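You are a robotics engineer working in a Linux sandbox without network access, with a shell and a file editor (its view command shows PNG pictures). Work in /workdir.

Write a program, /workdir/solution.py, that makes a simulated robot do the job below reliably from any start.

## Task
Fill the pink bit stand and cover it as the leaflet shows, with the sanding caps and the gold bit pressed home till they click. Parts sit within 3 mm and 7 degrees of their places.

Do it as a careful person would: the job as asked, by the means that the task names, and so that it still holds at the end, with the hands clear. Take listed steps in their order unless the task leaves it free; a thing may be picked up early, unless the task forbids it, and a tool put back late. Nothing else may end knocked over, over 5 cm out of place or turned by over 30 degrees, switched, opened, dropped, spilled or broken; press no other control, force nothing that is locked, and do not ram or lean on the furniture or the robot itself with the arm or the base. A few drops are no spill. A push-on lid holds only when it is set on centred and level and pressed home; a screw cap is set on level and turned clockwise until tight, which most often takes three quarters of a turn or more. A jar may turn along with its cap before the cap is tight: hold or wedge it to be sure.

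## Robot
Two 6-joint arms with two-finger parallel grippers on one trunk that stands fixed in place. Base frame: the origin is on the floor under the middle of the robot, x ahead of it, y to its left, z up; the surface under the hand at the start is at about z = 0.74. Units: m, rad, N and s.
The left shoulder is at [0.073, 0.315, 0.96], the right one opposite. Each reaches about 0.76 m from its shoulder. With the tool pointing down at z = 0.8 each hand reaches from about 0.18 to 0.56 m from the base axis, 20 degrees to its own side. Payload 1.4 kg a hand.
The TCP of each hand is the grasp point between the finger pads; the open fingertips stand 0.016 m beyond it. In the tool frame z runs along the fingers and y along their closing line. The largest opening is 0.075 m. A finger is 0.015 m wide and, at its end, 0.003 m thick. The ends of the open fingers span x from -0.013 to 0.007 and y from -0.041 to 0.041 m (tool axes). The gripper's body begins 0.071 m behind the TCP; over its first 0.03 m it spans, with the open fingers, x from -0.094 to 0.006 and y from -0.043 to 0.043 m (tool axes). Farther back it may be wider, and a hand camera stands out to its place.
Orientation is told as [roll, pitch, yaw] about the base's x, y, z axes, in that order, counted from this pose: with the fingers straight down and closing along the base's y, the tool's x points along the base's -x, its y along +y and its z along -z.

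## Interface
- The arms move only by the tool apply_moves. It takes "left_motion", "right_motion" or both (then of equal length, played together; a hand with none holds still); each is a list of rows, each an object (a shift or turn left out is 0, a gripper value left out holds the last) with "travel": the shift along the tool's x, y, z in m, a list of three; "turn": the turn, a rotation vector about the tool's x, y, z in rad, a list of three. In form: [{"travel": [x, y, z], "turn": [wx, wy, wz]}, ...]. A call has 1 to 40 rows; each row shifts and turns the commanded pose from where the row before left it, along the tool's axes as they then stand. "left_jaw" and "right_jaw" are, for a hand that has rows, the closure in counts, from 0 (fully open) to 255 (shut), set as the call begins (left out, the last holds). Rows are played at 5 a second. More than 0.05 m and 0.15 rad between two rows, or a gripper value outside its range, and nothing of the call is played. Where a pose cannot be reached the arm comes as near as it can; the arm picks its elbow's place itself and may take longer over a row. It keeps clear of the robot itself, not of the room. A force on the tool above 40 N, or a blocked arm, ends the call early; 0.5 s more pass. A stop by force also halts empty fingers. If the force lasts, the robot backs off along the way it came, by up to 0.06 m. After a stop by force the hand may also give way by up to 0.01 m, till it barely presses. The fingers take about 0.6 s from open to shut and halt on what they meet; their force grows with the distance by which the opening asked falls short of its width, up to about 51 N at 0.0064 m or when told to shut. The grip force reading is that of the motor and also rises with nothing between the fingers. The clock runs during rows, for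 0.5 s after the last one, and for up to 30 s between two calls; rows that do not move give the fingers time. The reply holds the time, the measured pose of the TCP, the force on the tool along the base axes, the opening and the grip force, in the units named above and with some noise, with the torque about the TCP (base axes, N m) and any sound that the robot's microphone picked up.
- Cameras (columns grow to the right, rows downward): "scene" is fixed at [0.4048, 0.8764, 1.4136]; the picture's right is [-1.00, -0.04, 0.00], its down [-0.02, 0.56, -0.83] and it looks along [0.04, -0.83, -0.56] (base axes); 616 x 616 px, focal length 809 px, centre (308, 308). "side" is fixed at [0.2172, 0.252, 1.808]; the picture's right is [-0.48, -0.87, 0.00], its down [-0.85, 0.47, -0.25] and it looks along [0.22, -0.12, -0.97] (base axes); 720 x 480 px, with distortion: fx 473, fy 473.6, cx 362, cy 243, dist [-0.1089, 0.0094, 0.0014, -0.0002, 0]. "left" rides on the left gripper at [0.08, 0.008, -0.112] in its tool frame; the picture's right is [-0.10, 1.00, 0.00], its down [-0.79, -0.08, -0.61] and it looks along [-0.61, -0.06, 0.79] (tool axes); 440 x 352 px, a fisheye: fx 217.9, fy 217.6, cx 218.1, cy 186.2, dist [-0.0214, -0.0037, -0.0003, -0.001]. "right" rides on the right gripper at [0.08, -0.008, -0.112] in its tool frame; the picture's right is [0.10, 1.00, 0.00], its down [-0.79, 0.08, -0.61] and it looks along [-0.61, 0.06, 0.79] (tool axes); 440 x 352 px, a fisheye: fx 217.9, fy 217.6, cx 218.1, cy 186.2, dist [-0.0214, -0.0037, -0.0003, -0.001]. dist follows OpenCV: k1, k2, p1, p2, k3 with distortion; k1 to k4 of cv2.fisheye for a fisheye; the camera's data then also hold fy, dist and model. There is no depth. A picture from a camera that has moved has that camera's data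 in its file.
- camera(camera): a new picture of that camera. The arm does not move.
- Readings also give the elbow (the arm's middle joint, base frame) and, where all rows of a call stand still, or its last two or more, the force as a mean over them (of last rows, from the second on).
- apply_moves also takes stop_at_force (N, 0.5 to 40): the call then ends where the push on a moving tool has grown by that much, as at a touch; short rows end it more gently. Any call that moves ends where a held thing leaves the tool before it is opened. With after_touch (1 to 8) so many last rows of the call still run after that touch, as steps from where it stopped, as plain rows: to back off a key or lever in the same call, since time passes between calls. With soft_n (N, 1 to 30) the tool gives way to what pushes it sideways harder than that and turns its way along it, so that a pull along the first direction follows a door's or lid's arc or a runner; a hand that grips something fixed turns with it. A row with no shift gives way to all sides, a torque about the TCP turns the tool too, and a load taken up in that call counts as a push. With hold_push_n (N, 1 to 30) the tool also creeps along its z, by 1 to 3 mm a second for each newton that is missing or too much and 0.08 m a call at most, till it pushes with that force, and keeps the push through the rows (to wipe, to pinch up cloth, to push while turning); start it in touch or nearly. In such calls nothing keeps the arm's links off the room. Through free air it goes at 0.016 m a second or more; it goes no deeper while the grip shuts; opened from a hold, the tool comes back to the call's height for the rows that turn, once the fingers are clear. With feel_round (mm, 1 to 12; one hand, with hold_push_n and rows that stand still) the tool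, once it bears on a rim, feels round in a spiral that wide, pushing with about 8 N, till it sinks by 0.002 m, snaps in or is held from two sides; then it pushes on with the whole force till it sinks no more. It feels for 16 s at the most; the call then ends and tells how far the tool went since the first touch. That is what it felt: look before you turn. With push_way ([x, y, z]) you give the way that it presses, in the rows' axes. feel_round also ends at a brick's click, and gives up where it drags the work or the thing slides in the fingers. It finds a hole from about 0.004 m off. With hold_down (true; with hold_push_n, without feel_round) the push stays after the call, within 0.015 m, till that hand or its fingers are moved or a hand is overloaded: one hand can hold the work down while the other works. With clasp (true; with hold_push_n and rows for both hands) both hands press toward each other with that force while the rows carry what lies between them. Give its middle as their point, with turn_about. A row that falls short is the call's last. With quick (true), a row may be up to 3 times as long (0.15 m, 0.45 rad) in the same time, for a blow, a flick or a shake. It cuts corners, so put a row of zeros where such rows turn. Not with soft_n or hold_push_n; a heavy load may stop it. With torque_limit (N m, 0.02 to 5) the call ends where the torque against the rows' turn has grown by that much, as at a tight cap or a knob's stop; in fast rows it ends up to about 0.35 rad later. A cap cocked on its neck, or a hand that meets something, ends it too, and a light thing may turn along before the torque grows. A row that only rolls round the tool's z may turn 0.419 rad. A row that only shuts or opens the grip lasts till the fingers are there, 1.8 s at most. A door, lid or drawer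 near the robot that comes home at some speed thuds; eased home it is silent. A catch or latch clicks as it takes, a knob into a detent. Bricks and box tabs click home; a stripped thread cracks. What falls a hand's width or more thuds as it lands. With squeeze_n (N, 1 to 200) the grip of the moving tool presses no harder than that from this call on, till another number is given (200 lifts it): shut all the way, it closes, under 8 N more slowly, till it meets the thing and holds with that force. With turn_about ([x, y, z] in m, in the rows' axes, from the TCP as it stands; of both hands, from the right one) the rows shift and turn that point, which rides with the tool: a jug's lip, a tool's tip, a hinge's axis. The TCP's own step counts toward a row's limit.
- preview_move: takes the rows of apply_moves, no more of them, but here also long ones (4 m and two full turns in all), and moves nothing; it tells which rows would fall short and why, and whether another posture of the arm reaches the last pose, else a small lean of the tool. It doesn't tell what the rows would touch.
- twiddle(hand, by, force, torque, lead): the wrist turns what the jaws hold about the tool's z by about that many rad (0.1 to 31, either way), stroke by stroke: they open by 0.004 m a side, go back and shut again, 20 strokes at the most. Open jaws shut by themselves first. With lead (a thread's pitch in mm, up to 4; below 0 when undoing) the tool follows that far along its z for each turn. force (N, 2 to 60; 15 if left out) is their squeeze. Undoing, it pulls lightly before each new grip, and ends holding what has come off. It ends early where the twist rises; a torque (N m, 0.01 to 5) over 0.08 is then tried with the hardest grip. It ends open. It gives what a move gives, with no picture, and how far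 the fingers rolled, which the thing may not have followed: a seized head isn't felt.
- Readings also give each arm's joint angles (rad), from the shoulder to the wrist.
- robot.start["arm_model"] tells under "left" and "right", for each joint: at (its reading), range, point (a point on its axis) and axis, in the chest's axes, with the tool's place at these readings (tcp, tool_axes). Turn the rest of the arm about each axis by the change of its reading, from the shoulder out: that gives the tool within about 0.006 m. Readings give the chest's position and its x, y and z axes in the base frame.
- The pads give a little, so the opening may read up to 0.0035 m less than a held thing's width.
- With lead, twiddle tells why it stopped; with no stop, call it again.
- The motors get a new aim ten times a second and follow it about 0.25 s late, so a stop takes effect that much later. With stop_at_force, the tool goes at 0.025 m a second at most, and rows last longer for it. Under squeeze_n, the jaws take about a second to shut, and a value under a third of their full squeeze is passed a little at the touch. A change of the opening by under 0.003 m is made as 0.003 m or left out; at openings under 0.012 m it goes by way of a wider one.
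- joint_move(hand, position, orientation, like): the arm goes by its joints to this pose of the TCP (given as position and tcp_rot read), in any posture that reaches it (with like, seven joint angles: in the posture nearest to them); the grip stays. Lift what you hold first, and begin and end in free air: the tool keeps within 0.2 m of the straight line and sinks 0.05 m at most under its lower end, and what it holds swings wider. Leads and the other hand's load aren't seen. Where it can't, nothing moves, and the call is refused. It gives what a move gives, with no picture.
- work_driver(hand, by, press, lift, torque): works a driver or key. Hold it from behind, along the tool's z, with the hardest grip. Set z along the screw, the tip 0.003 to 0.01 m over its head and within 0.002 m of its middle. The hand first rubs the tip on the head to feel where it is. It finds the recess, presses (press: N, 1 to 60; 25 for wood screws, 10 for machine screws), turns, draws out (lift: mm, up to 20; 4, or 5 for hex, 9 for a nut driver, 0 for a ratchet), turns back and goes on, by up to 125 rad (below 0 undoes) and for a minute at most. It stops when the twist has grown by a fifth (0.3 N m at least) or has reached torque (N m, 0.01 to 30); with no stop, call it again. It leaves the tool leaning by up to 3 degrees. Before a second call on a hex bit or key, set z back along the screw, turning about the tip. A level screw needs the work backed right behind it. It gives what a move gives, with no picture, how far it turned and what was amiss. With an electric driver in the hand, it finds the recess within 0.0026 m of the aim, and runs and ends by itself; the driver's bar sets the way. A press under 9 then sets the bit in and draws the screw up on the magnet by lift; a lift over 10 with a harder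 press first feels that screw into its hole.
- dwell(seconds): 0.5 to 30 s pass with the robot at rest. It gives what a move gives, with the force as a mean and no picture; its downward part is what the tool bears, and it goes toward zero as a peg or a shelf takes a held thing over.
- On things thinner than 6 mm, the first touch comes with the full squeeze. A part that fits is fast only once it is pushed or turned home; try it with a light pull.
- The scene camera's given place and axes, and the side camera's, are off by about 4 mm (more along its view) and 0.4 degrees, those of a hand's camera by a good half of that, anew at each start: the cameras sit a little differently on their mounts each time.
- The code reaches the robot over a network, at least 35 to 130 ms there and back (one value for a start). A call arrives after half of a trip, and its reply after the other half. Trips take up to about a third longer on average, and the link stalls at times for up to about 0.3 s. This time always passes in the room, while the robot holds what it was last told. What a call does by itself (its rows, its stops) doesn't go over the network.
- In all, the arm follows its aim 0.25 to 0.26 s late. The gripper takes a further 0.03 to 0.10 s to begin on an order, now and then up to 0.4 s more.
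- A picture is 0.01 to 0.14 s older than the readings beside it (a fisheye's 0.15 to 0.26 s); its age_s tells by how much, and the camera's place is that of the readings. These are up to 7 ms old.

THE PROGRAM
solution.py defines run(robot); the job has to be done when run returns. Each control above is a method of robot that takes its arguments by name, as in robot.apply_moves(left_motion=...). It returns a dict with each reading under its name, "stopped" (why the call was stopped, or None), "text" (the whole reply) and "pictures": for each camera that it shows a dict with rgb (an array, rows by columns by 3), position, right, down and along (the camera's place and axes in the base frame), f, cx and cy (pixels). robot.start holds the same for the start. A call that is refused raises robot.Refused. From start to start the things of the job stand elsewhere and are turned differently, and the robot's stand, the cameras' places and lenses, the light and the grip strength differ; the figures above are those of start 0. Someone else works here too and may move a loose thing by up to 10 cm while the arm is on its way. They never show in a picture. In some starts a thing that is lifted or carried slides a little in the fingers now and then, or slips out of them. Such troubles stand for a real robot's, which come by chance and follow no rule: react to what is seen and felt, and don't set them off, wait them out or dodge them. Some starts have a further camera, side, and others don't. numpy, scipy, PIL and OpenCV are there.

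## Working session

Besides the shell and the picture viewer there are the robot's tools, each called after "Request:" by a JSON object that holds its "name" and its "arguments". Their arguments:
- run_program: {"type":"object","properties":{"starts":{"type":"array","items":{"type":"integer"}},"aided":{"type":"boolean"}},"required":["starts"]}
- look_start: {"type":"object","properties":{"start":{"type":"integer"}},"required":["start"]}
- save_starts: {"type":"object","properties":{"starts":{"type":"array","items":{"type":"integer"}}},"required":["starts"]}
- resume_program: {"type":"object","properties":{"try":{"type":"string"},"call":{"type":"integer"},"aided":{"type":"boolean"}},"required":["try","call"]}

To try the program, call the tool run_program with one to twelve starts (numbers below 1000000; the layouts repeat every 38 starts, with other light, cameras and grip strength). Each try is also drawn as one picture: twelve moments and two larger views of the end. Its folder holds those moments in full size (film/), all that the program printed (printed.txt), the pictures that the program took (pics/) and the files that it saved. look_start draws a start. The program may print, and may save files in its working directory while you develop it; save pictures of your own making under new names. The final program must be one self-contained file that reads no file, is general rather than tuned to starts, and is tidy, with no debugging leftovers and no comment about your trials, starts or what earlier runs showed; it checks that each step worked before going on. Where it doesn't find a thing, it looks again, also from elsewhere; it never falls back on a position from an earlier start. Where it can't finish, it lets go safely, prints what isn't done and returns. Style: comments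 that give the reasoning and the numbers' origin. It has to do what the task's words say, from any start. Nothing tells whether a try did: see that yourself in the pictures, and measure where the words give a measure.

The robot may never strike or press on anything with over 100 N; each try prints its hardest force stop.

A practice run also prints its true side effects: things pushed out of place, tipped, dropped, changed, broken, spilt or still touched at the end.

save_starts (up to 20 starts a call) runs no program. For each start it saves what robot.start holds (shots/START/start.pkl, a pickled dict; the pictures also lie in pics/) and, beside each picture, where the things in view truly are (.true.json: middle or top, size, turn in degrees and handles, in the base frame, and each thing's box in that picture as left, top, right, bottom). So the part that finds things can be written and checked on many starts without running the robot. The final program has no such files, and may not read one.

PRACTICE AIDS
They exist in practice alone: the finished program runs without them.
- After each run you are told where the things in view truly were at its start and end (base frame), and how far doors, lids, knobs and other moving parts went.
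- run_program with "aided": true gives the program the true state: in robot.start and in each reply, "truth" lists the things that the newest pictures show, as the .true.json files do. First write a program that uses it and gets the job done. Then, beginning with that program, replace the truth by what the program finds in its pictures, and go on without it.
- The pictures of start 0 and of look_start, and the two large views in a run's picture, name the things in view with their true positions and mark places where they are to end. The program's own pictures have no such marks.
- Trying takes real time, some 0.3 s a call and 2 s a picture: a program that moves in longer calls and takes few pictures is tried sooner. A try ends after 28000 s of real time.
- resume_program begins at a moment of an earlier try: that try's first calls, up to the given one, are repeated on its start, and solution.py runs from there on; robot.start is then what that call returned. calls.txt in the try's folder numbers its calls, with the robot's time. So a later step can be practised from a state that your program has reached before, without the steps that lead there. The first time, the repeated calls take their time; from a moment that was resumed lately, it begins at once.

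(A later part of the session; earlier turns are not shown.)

Request:
{"name": "run_program", "arguments": {"starts": [0,5,8,11,14,17,20,23], "aided": true}}

```text
start 0: the program ran to its end; ended at 391 s after 235 calls; force stops 0; side effects: none; picture: runs/053_start0/film.png
truly, at the start (base frame, m): bit stand middle [0.443, 0.093, 0.765], turned -1.0 degrees; orange polisher middle [0.497, 0.296, 0.767], turned -113.0 degrees; blue polisher middle [0.522, 0.288, 0.769], turned -90.0 degrees; green polisher middle [0.561, 0.182, 0.746], turned 166.0 degrees; yellow polisher middle [0.427, 0.305, 0.747], turned -155.0 degrees; pink polisher middle [0.573, 0.3, 0.746], turned 165.0 degrees; white polisher middle [0.563, 0.233, 0.746], turned -2.0 degrees; small mandrel middle [0.522, 0.224, 0.765], turned -90.0 degrees; medium mandrel middle [0.383, 0.268, 0.746], turned -136.0 degrees; large mandrel middle [0.561, 0.27, 0.75], turned 101.0 degrees; purple brush bit middle [0.522, 0.256, 0.767], turned -90.0 degrees; red felt bit middle [0.458, 0.224, 0.766], turned -90.0 degrees; drill handpiece middle [0.576, -0.154, 0.799], turned -90.0 degrees; clear dust cover middle [0.517, -0.259, 0.783], turned -169.0 degrees; small sanding cap middle [0.422, 0.19, 0.751], turned 180.0 degrees; medium sanding cap middle [0.422, 0.28, 0.755], turned -90.0 degrees
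truly, at the end (base frame, m): bit stand middle [0.443, 0.093, 0.765], turned -1.0 degrees; orange polisher middle [0.497, 0.296, 0.767], turned -113.0 degrees; blue polisher middle [0.522, 0.288, 0.769], turned -90.0 degrees; green polisher middle [0.561, 0.182, 0.746], turned 166.0 degrees; yellow polisher middle [0.427, 0.305, 0.747], turned -155.0 degrees; pink polisher middle [0.573, 0.3, 0.746], turned 165.0 degrees; white polisher middle [0.563, 0.233, 0.746], turned -2.0 degrees; small mandrel middle [0.522, 0.224, 0.765], turned -90.0 degrees; medium mandrel middle [0.383, 0.268, 0.746], turned -136.0 degrees; large mandrel middle [0.561, 0.27, 0.75], turned 101.0 degrees; purple brush bit middle [0.522, 0.256, 0.767], turned -90.0 degrees; red felt bit middle [0.458, 0.224, 0.766], turned -90.0 degrees; drill handpiece middle [0.547, 0.091, 0.803], turned 127.0 degrees; clear dust cover middle [0.419, 0.093, 0.787], turned 179.0 degrees; small sanding cap middle [0.422, 0.19, 0.751], turned 180.0 degrees; medium sanding cap middle [0.422, 0.28, 0.755], turned -90.0 degrees
Setback: let fall
All is in its place.
t 391 cpu 27 calls 235 views 66

start 5: the program ran to its end; ended at 316 s after 172 calls; force stops 0; side effects: none; picture: runs/053_start5/film.png
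truly, at the start (base frame, m): bit stand middle [0.48, -0.067, 0.765], turned 172.0 degrees; orange polisher middle [0.436, 0.275, 0.746], turned -111.0 degrees; blue polisher middle [0.449, 0.117, 0.746], turned 63.0 degrees; green polisher middle [0.557, 0.134, 0.752], turned -159.0 degrees; yellow polisher middle [0.557, 0.177, 0.747], turned 60.0 degrees; pink polisher middle [0.522, 0.142, 0.769], turned -90.0 degrees; white polisher middle [0.458, 0.238, 0.767], turned -90.0 degrees; small mandrel middle [0.522, 0.174, 0.765], turned -90.0 degrees; medium mandrel middle [0.458, 0.206, 0.767], turned -90.0 degrees; large mandrel middle [0.578, 0.249, 0.748], turned -177.0 degrees; purple brush bit middle [0.499, 0.197, 0.767], turned 27.0 degrees; red felt bit middle [0.405, 0.129, 0.747], turned -38.0 degrees; drill handpiece middle [0.569, -0.23, 0.799], turned -76.0 degrees; clear dust cover middle [0.464, -0.332, 0.782], turned 96.0 degrees; small sanding cap middle [0.479, 0.114, 0.745], turned -118.0 degrees; medium sanding cap middle [0.422, 0.23, 0.755], turned -90.0 degrees
truly, at the end (base frame, m): bit stand middle [0.48, -0.067, 0.765], turned 172.0 degrees; orange polisher middle [0.436, 0.275, 0.746], turned -111.0 degrees; blue polisher middle [0.449, 0.117, 0.746], turned 63.0 degrees; green polisher middle [0.557, 0.134, 0.752], turned -159.0 degrees; yellow polisher middle [0.557, 0.177, 0.747], turned 60.0 degrees; pink polisher middle [0.522, 0.142, 0.769], turned -90.0 degrees; white polisher middle [0.458, 0.238, 0.767], turned -90.0 degrees; small mandrel middle [0.522, 0.174, 0.765], turned -90.0 degrees; medium mandrel middle [0.458, 0.206, 0.767], turned -90.0 degrees; large mandrel middle [0.578, 0.249, 0.748], turned -177.0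 degrees; purple brush bit middle [0.499, 0.197, 0.767], turned 27.0 degrees; red felt bit middle [0.405, 0.129, 0.747], turned -38.0 degrees; drill handpiece middle [0.377, -0.053, 0.803], turned -42.0 degrees; clear dust cover middle [0.505, -0.071, 0.787], turned 172.0 degrees; small sanding cap middle [0.479, 0.114, 0.745], turned -118.0 degrees; medium sanding cap middle [0.422, 0.23, 0.755], turned -90.0 degrees
Setback: let fall
All is in its place.
t 316 cpu 20 calls 172 views 51

start 8: the program ran to its end; ended at 352 s after 211 calls; force stops 0; side effects: none; picture: runs/053_start8/film.png
truly, at the start (base frame, m): bit stand middle [0.456, -0.027, 0.765], turned -89.0 degrees; orange polisher middle [0.49, 0.174, 0.767], turned -90.0 degrees; blue polisher middle [0.522, 0.238, 0.769], turned -90.0 degrees; green polisher middle [0.458, 0.142, 0.767], turned -90.0 degrees; yellow polisher middle [0.561, 0.203, 0.752], turned -74.0 degrees; pink polisher middle [0.462, 0.265, 0.746], turned 77.0 degrees; white polisher middle [0.458, 0.238, 0.767], turned -90.0 degrees; small mandrel middle [0.522, 0.174, 0.765], turned -90.0 degrees; medium mandrel middle [0.415, 0.254, 0.747], turned 161.0 degrees; large mandrel middle [0.565, 0.264, 0.748], turned 4.0 degrees; purple brush bit middle [0.439, 0.201, 0.768], turned 138.0 degrees; red felt bit middle [0.458, 0.174, 0.766], turned -90.0 degrees; drill handpiece middle [0.575, -0.235, 0.799], turned -90.0 degrees; clear dust cover middle [0.442, -0.321, 0.783], turned 74.0 degrees; small sanding cap middle [0.546, 0.117, 0.745], turned 119.0 degrees; medium sanding cap middle [0.376, 0.153, 0.746], turned -120.0 degrees
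truly, at the end (base frame, m): bit stand middle [0.456, -0.027, 0.765], turned -89.0 degrees; orange polisher middle [0.49, 0.174, 0.767], turned -90.0 degrees; blue polisher middle [0.522, 0.238, 0.769], turned -90.0 degrees; green polisher middle [0.458, 0.142, 0.767], turned -90.0 degrees; yellow polisher middle [0.561, 0.203, 0.752], turned -74.0 degrees; pink polisher middle [0.462, 0.265, 0.746], turned 77.0 degrees; white polisher middle [0.458, 0.238, 0.767], turned -90.0 degrees; small mandrel middle [0.522, 0.174, 0.765], turned -90.0 degrees; medium mandrel middle [0.415, 0.254, 0.747], turned 161.0 degrees; large mandrel middle [0.565, 0.264, 0.748], turned 4.0 degrees; purple brush bit middle [0.439, 0.201, 0.768], turned 138.0 degrees; red felt bit middle [0.458, 0.174, 0.766], turned -90.0 degrees; drill handpiece middle [0.459, -0.131, 0.803], turned -145.0 degrees; clear dust cover middle [0.456, -0.003, 0.787], turned 91.0 degrees; small sanding cap middle [0.546, 0.117, 0.745], turned 119.0 degrees; medium sanding cap middle [0.376, 0.153, 0.746], turned -120.0 degrees
Setback: let fall
All is in its place.
t 352 cpu 24 calls 211 views 59

start 11: the program ran to its end; ended at 3225 s after 1426 calls; force stops 0; side effects: none; picture: runs/053_start11/film.png
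truly, at the start (base frame, m): bit stand middle [0.455, -0.09, 0.765], turned -90.0 degrees; orange polisher middle [0.55, 0.245, 0.746], turned 74.0 degrees; blue polisher middle [0.522, 0.188, 0.769], turned -90.0 degrees; green polisher middle [0.432, 0.214, 0.746], turned 85.0 degrees; yellow polisher middle [0.405, 0.21, 0.747], turned -143.0 degrees; pink polisher middle [0.604, 0.102, 0.746], turned 35.0 degrees; white polisher middle [0.458, 0.188, 0.767], turned -90.0 degrees; small mandrel middle [0.522, 0.124, 0.765], turned -90.0 degrees; medium mandrel middle [0.458, 0.156, 0.767], turned -90.0 degrees; large mandrel middle [0.591, 0.174, 0.748], turned 7.0 degrees; purple brush bit middle [0.409, 0.067, 0.746], turned -106.0 degrees; red felt bit middle [0.458, 0.124, 0.766], turned -90.0 degrees; drill handpiece middle [0.575, -0.285, 0.799], turned -90.0 degrees; clear dust cover middle [0.459, -0.39, 0.783], turned 132.0 degrees; small sanding cap middle [0.422, 0.1, 0.753], turned -90.0 degrees; medium sanding cap middle [0.422, 0.18, 0.755], turned -90.0 degrees
truly, at the end (base frame, m): bit stand middle [0.455, -0.09, 0.765], turned -90.0 degrees; orange polisher middle [0.55, 0.245, 0.746], turned 74.0 degrees; blue polisher middle [0.522, 0.188, 0.769], turned -90.0 degrees; green polisher middle [0.432, 0.214, 0.746], turned 85.0 degrees; yellow polisher middle [0.405, 0.21, 0.747], turned -143.0 degrees; pink polisher middle [0.604, 0.102, 0.746], turned 35.0 degrees; white polisher middle [0.458, 0.188, 0.767], turned -90.0 degrees; small mandrel middle [0.522, 0.124, 0.765], turned -90.0 degrees; medium mandrel middle [0.458, 0.156, 0.767], turned -90.0 degrees; large mandrel middle [0.591, 0.174, 0.748], turned 7.0 degrees; purple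 brush bit middle [0.409, 0.067, 0.746], turned -106.0 degrees; red felt bit middle [0.458, 0.124, 0.766], turned -90.0 degrees; drill handpiece middle [0.592, -0.291, 0.816], turned -93.0 degrees; clear dust cover middle [0.455, -0.066, 0.787], turned 90.0 degrees; small sanding cap middle [0.422, 0.1, 0.753], turned -90.0 degrees; medium sanding cap middle [0.422, 0.18, 0.755], turned -90.0 degrees
Setback: let fall
Setback: the handpiece is not to be found
Setback: the handpiece is not to be found
Setback: the handpiece is not to be found
Setback: the handpiece is not to be found
Setback: the handpiece is not to be found
Setback: no clear way for the right hand
Setback: the handpiece is not to be found
Setback: the handpiece is not to be found
Setback: the handpiece is not to be found
Not done: handpiece
t 3225 cpu 211 calls 1426 views 680

start 14: the program ran to its end; ended at 480 s after 342 calls; force stops 0; side effects: none; picture: runs/053_start14/film.png
truly, at the start (base frame, m): bit stand middle [0.485, -0.003, 0.765], turned -10.0 degrees; orange polisher middle [0.621, 0.25, 0.745], turned 148.0 degrees; blue polisher middle [0.507, 0.159, 0.746], turned -77.0 degrees; green polisher middle [0.616, 0.208, 0.746], turned 178.0 degrees; yellow polisher middle [0.435, 0.137, 0.746], turned 80.0 degrees; pink polisher middle [0.614, 0.292, 0.746], turned 137.0 degrees; white polisher middle [0.538, 0.259, 0.767], turned -163.0 degrees; small mandrel middle [0.572, 0.224, 0.765], turned -90.0 degrees; medium mandrel middle [0.508, 0.256, 0.767], turned -90.0 degrees; large mandrel middle [0.571, 0.172, 0.764], turned -107.0 degrees; purple brush bit middle [0.458, 0.309, 0.747], turned -136.0 degrees; red felt bit middle [0.5, 0.359, 0.746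], turned -77.0 degrees; drill handpiece middle [0.623, -0.19, 0.799], turned -87.0 degrees; clear dust cover middle [0.544, -0.254, 0.783], turned -87.0 degrees; small sanding cap middle [0.485, 0.238, 0.751], turned 2.0 degrees; medium sanding cap middle [0.472, 0.28, 0.755], turned -90.0 degrees
truly, at the end (base frame, m): bit stand middle [0.484, -0.003, 0.765], turned -10.0 degrees; orange polisher middle [0.621, 0.25, 0.745], turned 148.0 degrees; blue polisher middle [0.507, 0.159, 0.746], turned -77.0 degrees; green polisher middle [0.616, 0.208, 0.746], turned 178.0 degrees; yellow polisher middle [0.435, 0.137, 0.746], turned 80.0 degrees; pink polisher middle [0.614, 0.292, 0.746], turned 137.0 degrees; white polisher middle [0.538, 0.259, 0.767], turned -163.0 degrees; small mandrel middle [0.572, 0.224, 0.765], turned -90.0 degrees; medium mandrel middle [0.508, 0.256, 0.767], turned -90.0 degrees; large mandrel middle [0.571, 0.172, 0.764], turned -107.0 degrees; purple brush bit middle [0.458, 0.309, 0.747], turned -136.0 degrees; red felt bit middle [0.5, 0.359, 0.746], turned -77.0 degrees; drill handpiece middle [0.586, -0.022, 0.803], turned -116.0 degrees; clear dust cover middle [0.46, 0.001, 0.787], turned -10.0 degrees; small sanding cap middle [0.485, 0.238, 0.751], turned 2.0 degrees; medium sanding cap middle [0.472, 0.28, 0.755], turned -90.0 degrees
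Setback: the cover does not sit
Setback: let fall
All is in its place.
t 480 cpu 25 calls 342 views 89

start 17: the program ran to its end; ended at 516 s after 353 calls; force stops 0; side effects: none; picture: runs/053_start17/film.png
truly, at the start (base frame, m): bit stand middle [0.472, -0.006, 0.765], turned 143.0 degrees; orange polisher middle [0.609, 0.229, 0.747], turned 34.0 degrees; blue polisher middle [0.612, 0.186, 0.747], turned 43.0 degrees; green polisher middle [0.545, 0.168, 0.746], turned 86.0 degrees; yellow polisher middle [0.6, 0.271, 0.752], turned 158.0 degrees; pink polisher middle [0.446, 0.188, 0.746], turned -43.0 degrees; white polisher middle [0.465, 0.31, 0.752], turned -49.0 degrees; small mandrel middle [0.572, 0.224, 0.765], turned -90.0 degrees; medium mandrel middle [0.508, 0.256, 0.767], turned -90.0 degrees; large mandrel middle [0.616, 0.304, 0.753], turned -71.0 degrees; purple brush bit middle [0.572, 0.256, 0.767], turned -90.0 degrees; red felt bit middle [0.508, 0.224, 0.766], turned -90.0 degrees; drill handpiece middle [0.625, -0.185, 0.799], turned -90.0 degrees; clear dust cover middle [0.469, -0.265, 0.782], turned -25.0 degrees; small sanding cap middle [0.472, 0.2, 0.753], turned -90.0 degrees; medium sanding cap middle [0.475, 0.174, 0.752], turned 130.0 degrees
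truly, at the end (base frame, m): bit stand middle [0.472, -0.006, 0.765], turned 143.0 degrees; orange polisher middle [0.609, 0.229, 0.747], turned 34.0 degrees; blue polisher middle [0.612, 0.186, 0.747], turned 43.0 degrees; green polisher middle [0.545, 0.168, 0.746], turned 86.0 degrees; yellow polisher middle [0.6, 0.271, 0.752], turned 158.0 degrees; pink polisher middle [0.446, 0.188, 0.746], turned -43.0 degrees; white polisher middle [0.465, 0.31, 0.752], turned -49.0 degrees; small mandrel middle [0.572, 0.224, 0.765], turned -90.0 degrees; medium mandrel middle [0.508, 0.256, 0.767], turned -90.0 degrees; large mandrel middle [0.616, 0.304, 0.753], turned -71.0 degrees; purple brush bit middle [0.572, 0.256, 0.767], turned -90.0 degrees; red felt bit middle [0.508, 0.224, 0.766], turned -90.0 degrees; drill handpiece middle [0.389, 0.056, 0.803], turned -3.0 degrees; clear dust cover middle [0.491, -0.021, 0.787], turned -36.0 degrees; small sanding cap middle [0.472, 0.2, 0.753], turned -90.0 degrees; medium sanding cap middle [0.475, 0.174, 0.752], turned 130.0 degrees
Setback: let fall
All is in its place.
t 516 cpu 30 calls 353 views 73

start 20: the program ran to its end; ended at 309 s after 186 calls; force stops 0; side effects: none; picture: runs/053_start20/film.png
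truly, at the start (base frame, m): bit stand middle [0.435, -0.049, 0.765], turned 0.0 degrees; orange polisher middle [0.566, 0.232, 0.752], turned -105.0 degrees; blue polisher middle [0.522, 0.238, 0.769], turned -90.0 degrees; green polisher middle [0.464, 0.083, 0.746], turned -81.0 degrees; yellow polisher middle [0.515, 0.079, 0.746], turned -102.0 degrees; pink polisher middle [0.566, 0.136, 0.746], turned -18.0 degrees; white polisher middle [0.458, 0.238, 0.767], turned -90.0 degrees; small mandrel middle [0.522, 0.174, 0.765], turned -90.0 degrees; medium mandrel middle [0.454, 0.19, 0.768], turned 118.0 degrees; large mandrel middle [0.426, 0.257, 0.754], turned -35.0 degrees; purple brush bit middle [0.522, 0.206, 0.767], turned -90.0 degrees; red felt bit middle [0.403, 0.181, 0.752], turned 117.0 degrees; drill handpiece middle [0.576, -0.249, 0.799], turned -87.0 degrees; clear dust cover middle [0.434, -0.335, 0.782], turned 132.0 degrees; small sanding cap middle [0.555, 0.256, 0.751], turned -12.0 degrees; medium sanding cap middle [0.422, 0.23, 0.755], turned -90.0 degrees
truly, at the end (base frame, m): bit stand middle [0.435, -0.049, 0.765], turned 0.0 degrees; orange polisher middle [0.566, 0.232, 0.752], turned -105.0 degrees; blue polisher middle [0.522, 0.238, 0.769], turned -90.0 degrees; green polisher middle [0.464, 0.083, 0.746], turned -81.0 degrees; yellow polisher middle [0.515, 0.079, 0.746], turned -102.0 degrees; pink polisher middle [0.566, 0.136, 0.746], turned -18.0 degrees; white polisher middle [0.458, 0.238, 0.767], turned -90.0 degrees; small mandrel middle [0.522, 0.174, 0.765], turned -90.0 degrees; medium mandrel middle [0.454, 0.19, 0.768], turned 118.0 degrees; large mandrel middle [0.426, 0.257, 0.754], turned -35.0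 degrees; purple brush bit middle [0.522, 0.206, 0.767], turned -90.0 degrees; red felt bit middle [0.403, 0.181, 0.752], turned 117.0 degrees; drill handpiece middle [0.538, -0.048, 0.803], turned -122.0 degrees; clear dust cover middle [0.411, -0.049, 0.787], turned -180.0 degrees; small sanding cap middle [0.555, 0.256, 0.751], turned -12.0 degrees; medium sanding cap middle [0.422, 0.23, 0.755], turned -90.0 degrees
Setback: let fall
All is in its place.
t 309 cpu 21 calls 186 views 55

start 23: the program ran to its end; ended at 400 s after 221 calls; force stops 0; side effects: none; picture: runs/053_start23/film.png
truly, at the start (base frame, m): bit stand middle [0.499, -0.08, 0.765], turned -9.0 degrees; orange polisher middle [0.49, 0.174, 0.767], turned -90.0 degrees; blue polisher middle [0.582, 0.182, 0.746], turned 86.0 degrees; green polisher middle [0.341, 0.28, 0.746], turned 101.0 degrees; yellow polisher middle [0.55, 0.031, 0.746], turned -71.0 degrees; pink polisher middle [0.447, 0.267, 0.746], turned 110.0 degrees; white polisher middle [0.458, 0.238, 0.767], turned -90.0 degrees; small mandrel middle [0.522, 0.174, 0.765], turned -90.0 degrees; medium mandrel middle [0.558, 0.221, 0.747], turned 70.0 degrees; large mandrel middle [0.527, 0.263, 0.766], turned 172.0 degrees; purple brush bit middle [0.568, 0.147, 0.746], turned 0.0 degrees; red felt bit middle [0.458, 0.174, 0.766], turned -90.0 degrees; drill handpiece middle [0.58, -0.228, 0.799], turned -85.0 degrees; clear dust cover middle [0.491, -0.324, 0.783], turned -76.0 degrees; small sanding cap middle [0.422, 0.15, 0.753], turned -90.0 degrees; medium sanding cap middle [0.388, 0.2, 0.746], turned 148.0 degrees
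truly, at the end (base frame, m): bit stand middle [0.499, -0.08, 0.765], turned -9.0 degrees; orange polisher middle [0.49, 0.174, 0.767], turned -90.0 degrees; blue polisher middle [0.582, 0.182, 0.746], turned 86.0 degrees; green polisher middle [0.341, 0.28, 0.746], turned 101.0 degrees; yellow polisher middle [0.55, 0.031, 0.746], turned -71.0 degrees; pink polisher middle [0.447, 0.267, 0.746], turned 110.0 degrees; white polisher middle [0.458, 0.238, 0.767], turned -90.0 degrees; small mandrel middle [0.522, 0.174, 0.765], turned -90.0 degrees; medium mandrel middle [0.558, 0.221, 0.747], turned 70.0 degrees; large mandrel middle [0.527, 0.263, 0.766], turned 172.0 degrees; purple brush bit middle [0.568, 0.147, 0.746], turned 0.0 degrees; red felt bit middle [0.458, 0.174, 0.766], turned -90.0 degrees; drill handpiece middle [0.601, -0.098, 0.803], turned 171.0 degrees; clear dust cover middle [0.475, -0.076, 0.787], turned -9.0 degrees; small sanding cap middle [0.422, 0.15, 0.753], turned -90.0 degrees; medium sanding cap middle [0.388, 0.2, 0.746], turned 148.0 degrees
Setback: let fall
All is in its place.
t 400 cpu 25 calls 221 views 62
```

```bash
cd /workdir; ls; wc -l src/*.py; tail -60 runs/053_start11/log.txt
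```

```text
__pycache__
big1.py
big2.py
big3.py
big4.py
body1.py
body2.py
body3.py
brief.sh
build.py
cache_fit1.pkl
cache_fit10.pkl
cache_fit14.pkl
cache_fit18.pkl
cache_fit2.pkl
cache_fit23.pkl
cache_fit25.pkl
cache_fit3.pkl
cache_fit31.pkl
cache_fit37.pkl
cache_fit4.pkl
cache_fit5.pkl
cache_fit6.pkl
cache_fit8.pkl
cache_pk1.pkl
cache_pk2.pkl
cache_pk3.pkl
cache_pk4.pkl
cal1.py
cal10.py
cal2.py
cal3.py
cal4.py
cal5.py
cal6.py
cal7.py
cal8.py
cal9.py
cal_0.pkl
cal_38.pkl
cal_76.pkl
cal_all.pkl
cal_arm.pkl
cal_f.pkl
col1.py
coll_list.pkl
coll_list.py
colors0.py
common.py
cov1.py
cov2.py
crop.py
cv1.py
cv2m.py
cv3.py
cv4.py
cv5.py
d3.sh
det1.py
det2.py
det3.py
dev.py
dev2.py
devkit.py
devrig.py
dv.py
dv2.py
dv3.py
ed.py
exp_a.py
exp_b.py
exp_c.py
exp_common.py
exp_d.py
exp_e.py
exp_f.py
exp_g.py
exp_h.py
exp_h2.py
exp_i.py
feas.py
final_a.py
fing.py
fing2.py
fing3.py
fing4.py
ga1.py
ga2.py
ga3.py
ga4.py
ga5.py
ga6.py
ga7.py
geo1.py
geo2.py
gv.py
gv2.py
h_plan_grid.bak
hard1.py
hf.py
hf2.py
ho1.py
hp1.py
hp2.py
hp3.py
hr.py
hv.py
kin.py
lf1.py
lv.py
mont.py
mos.py
mos2.py
o1.txt
o2.txt
off.py
ov1.py
own_left.pkl
own_right.pkl
pics
pin1.py
pin2.py
plan1.py
plan2.py
prev.pkl
prof.py
rd1.py
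reach1.py
reach2.py
rep1.py
rep2.py
rp.py
runs
se1.pkl
se1.py
se2.py
se3.pkl
se3.py
se4.py
shots
show.sh
smoke.py
solution.py
src
src_046
src_048
start0
stat1.py
stat2.py
stuck1.py
sv.py
t_det.py
t_drag.py
t_g2.py
t_ga.py
t_laid.py
t_merit.py
t_phys.py
t_pin.py
t_pin2.py
t_plan.py
t_seed.py
t_sight.py
t_sight2.py
t_tray.py
t_tray2.py
t_tray3.py
t_ud.py
t_upd.py
t_way.py
tscene.py
v1.py
view
views_left.pkl
zoom.py
   265 src/a_base.py
   162 src/b_arm.py
   314 src/c_marks.py
   185 src/d_track.py
   104 src/e_room.py
   258 src/f_rig.py
   343 src/g_parts.py
   287 src/h_plan.py
   135 src/i_gauge.py
   449 src/j_scene.py
   669 src/k_job.py
  3171 total
  [v634 look r pcs call 1332]
  [v635 look r sctp call 1334]
  [v636 look r sc call 1336]
handpiece 0.3 [ 415.2 -167.6  759.1] [-0.11, 0.99, 0.01]
  [v637 look r cs call 1338]
  [v638 look r sctp call 1340]
  [v639 look r scp call 1342]
  [v640 look r sc call 1344]
handpiece 0.24 [407.4 -20.4 758.8] [0.15, -0.99, 0.0]
  [v641 look r pt call 1346]
  [v642 look r p call 1348]
  [v643 look r p call 1350]
  [v644 look r  call 1352]
handpiece 0.17 [ 443.5 -388.3  749. ] [0.18, -0.98, -0.01]
  [v645 look l cstp call 1355]
  [v646 look l tp call 1357]
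  [v647 look l ctsp call 1359]
  [v648 look l tcsp call 1361]
handpiece 0.21 [547.  183.9 755.1] [-0.08, -1.0, -0.0]
  [v649 look l ctp call 1363]
  [v650 look l tscp call 1365]
  [v651 look l ctp call 1367]
  [v652 look l ctp call 1369]
handpiece 0.23 [398.3 128.8 750.1] [0.11, 0.99, -0.0]
  [v653 look l tsc call 1371]
  [v654 look l sct call 1373]
  [v655 look l cspt call 1375]
  [v656 look l cpt call 1377]
handpiece 0.13 [185.2  77.5 750.4] [-0.2, 0.98, -0.0]
  [v657 look l tcp call 1379]
  [v658 look l t call 1381]
  [v659 look l t call 1383]
  [v660 look l ctp call 1385]
handpiece 0.22 [559.8 183.4 750.6] [0.04, -1.0, 0.0]
  [v661 look l tp call 1387]
  [v662 look l ctp call 1389]
  [v663 look l t call 1391]
  [v664 look l t call 1393]
handpiece 0.09 [426.1 294.7 753.1] [0.0, 1.0, 0.05]
  [v665 look l t call 1395]
  [v666 look l t call 1397]
  [v667 look l ctp call 1399]
  [v668 look l cstp call 1401]
handpiece 0.1 [387.6 295.3 750.8] [-0.01, 1.0, 0.0]
  [v669 look l  call 1403]
  [v670 look l tp call 1405]
  [v671 look l  call 1407]
  [v672 look l  call 1409]
handpiece 0.16 [672.1 536.4 748.8] [0.01, -1.0, 0.0]
  [v673 look l tp call 1411]
  [v674 look l  call 1413]
  [v675 look l t call 1415]
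  [v676 look l  call 1417]
handpiece 0.16 [556.2 549.1 748.8] [-0.04, -1.0, -0.0]
  [v677 look l pt call 1419]
  [v678 look l  call 1421]
  [v679 look l t call 1423]
  [v680 look l  call 1425]
handpiece 0.12 [414.8 421.4 750.1] [-0.04, 1.0, -0.0]
!!!!! SETBACK the handpiece is not to be found
```

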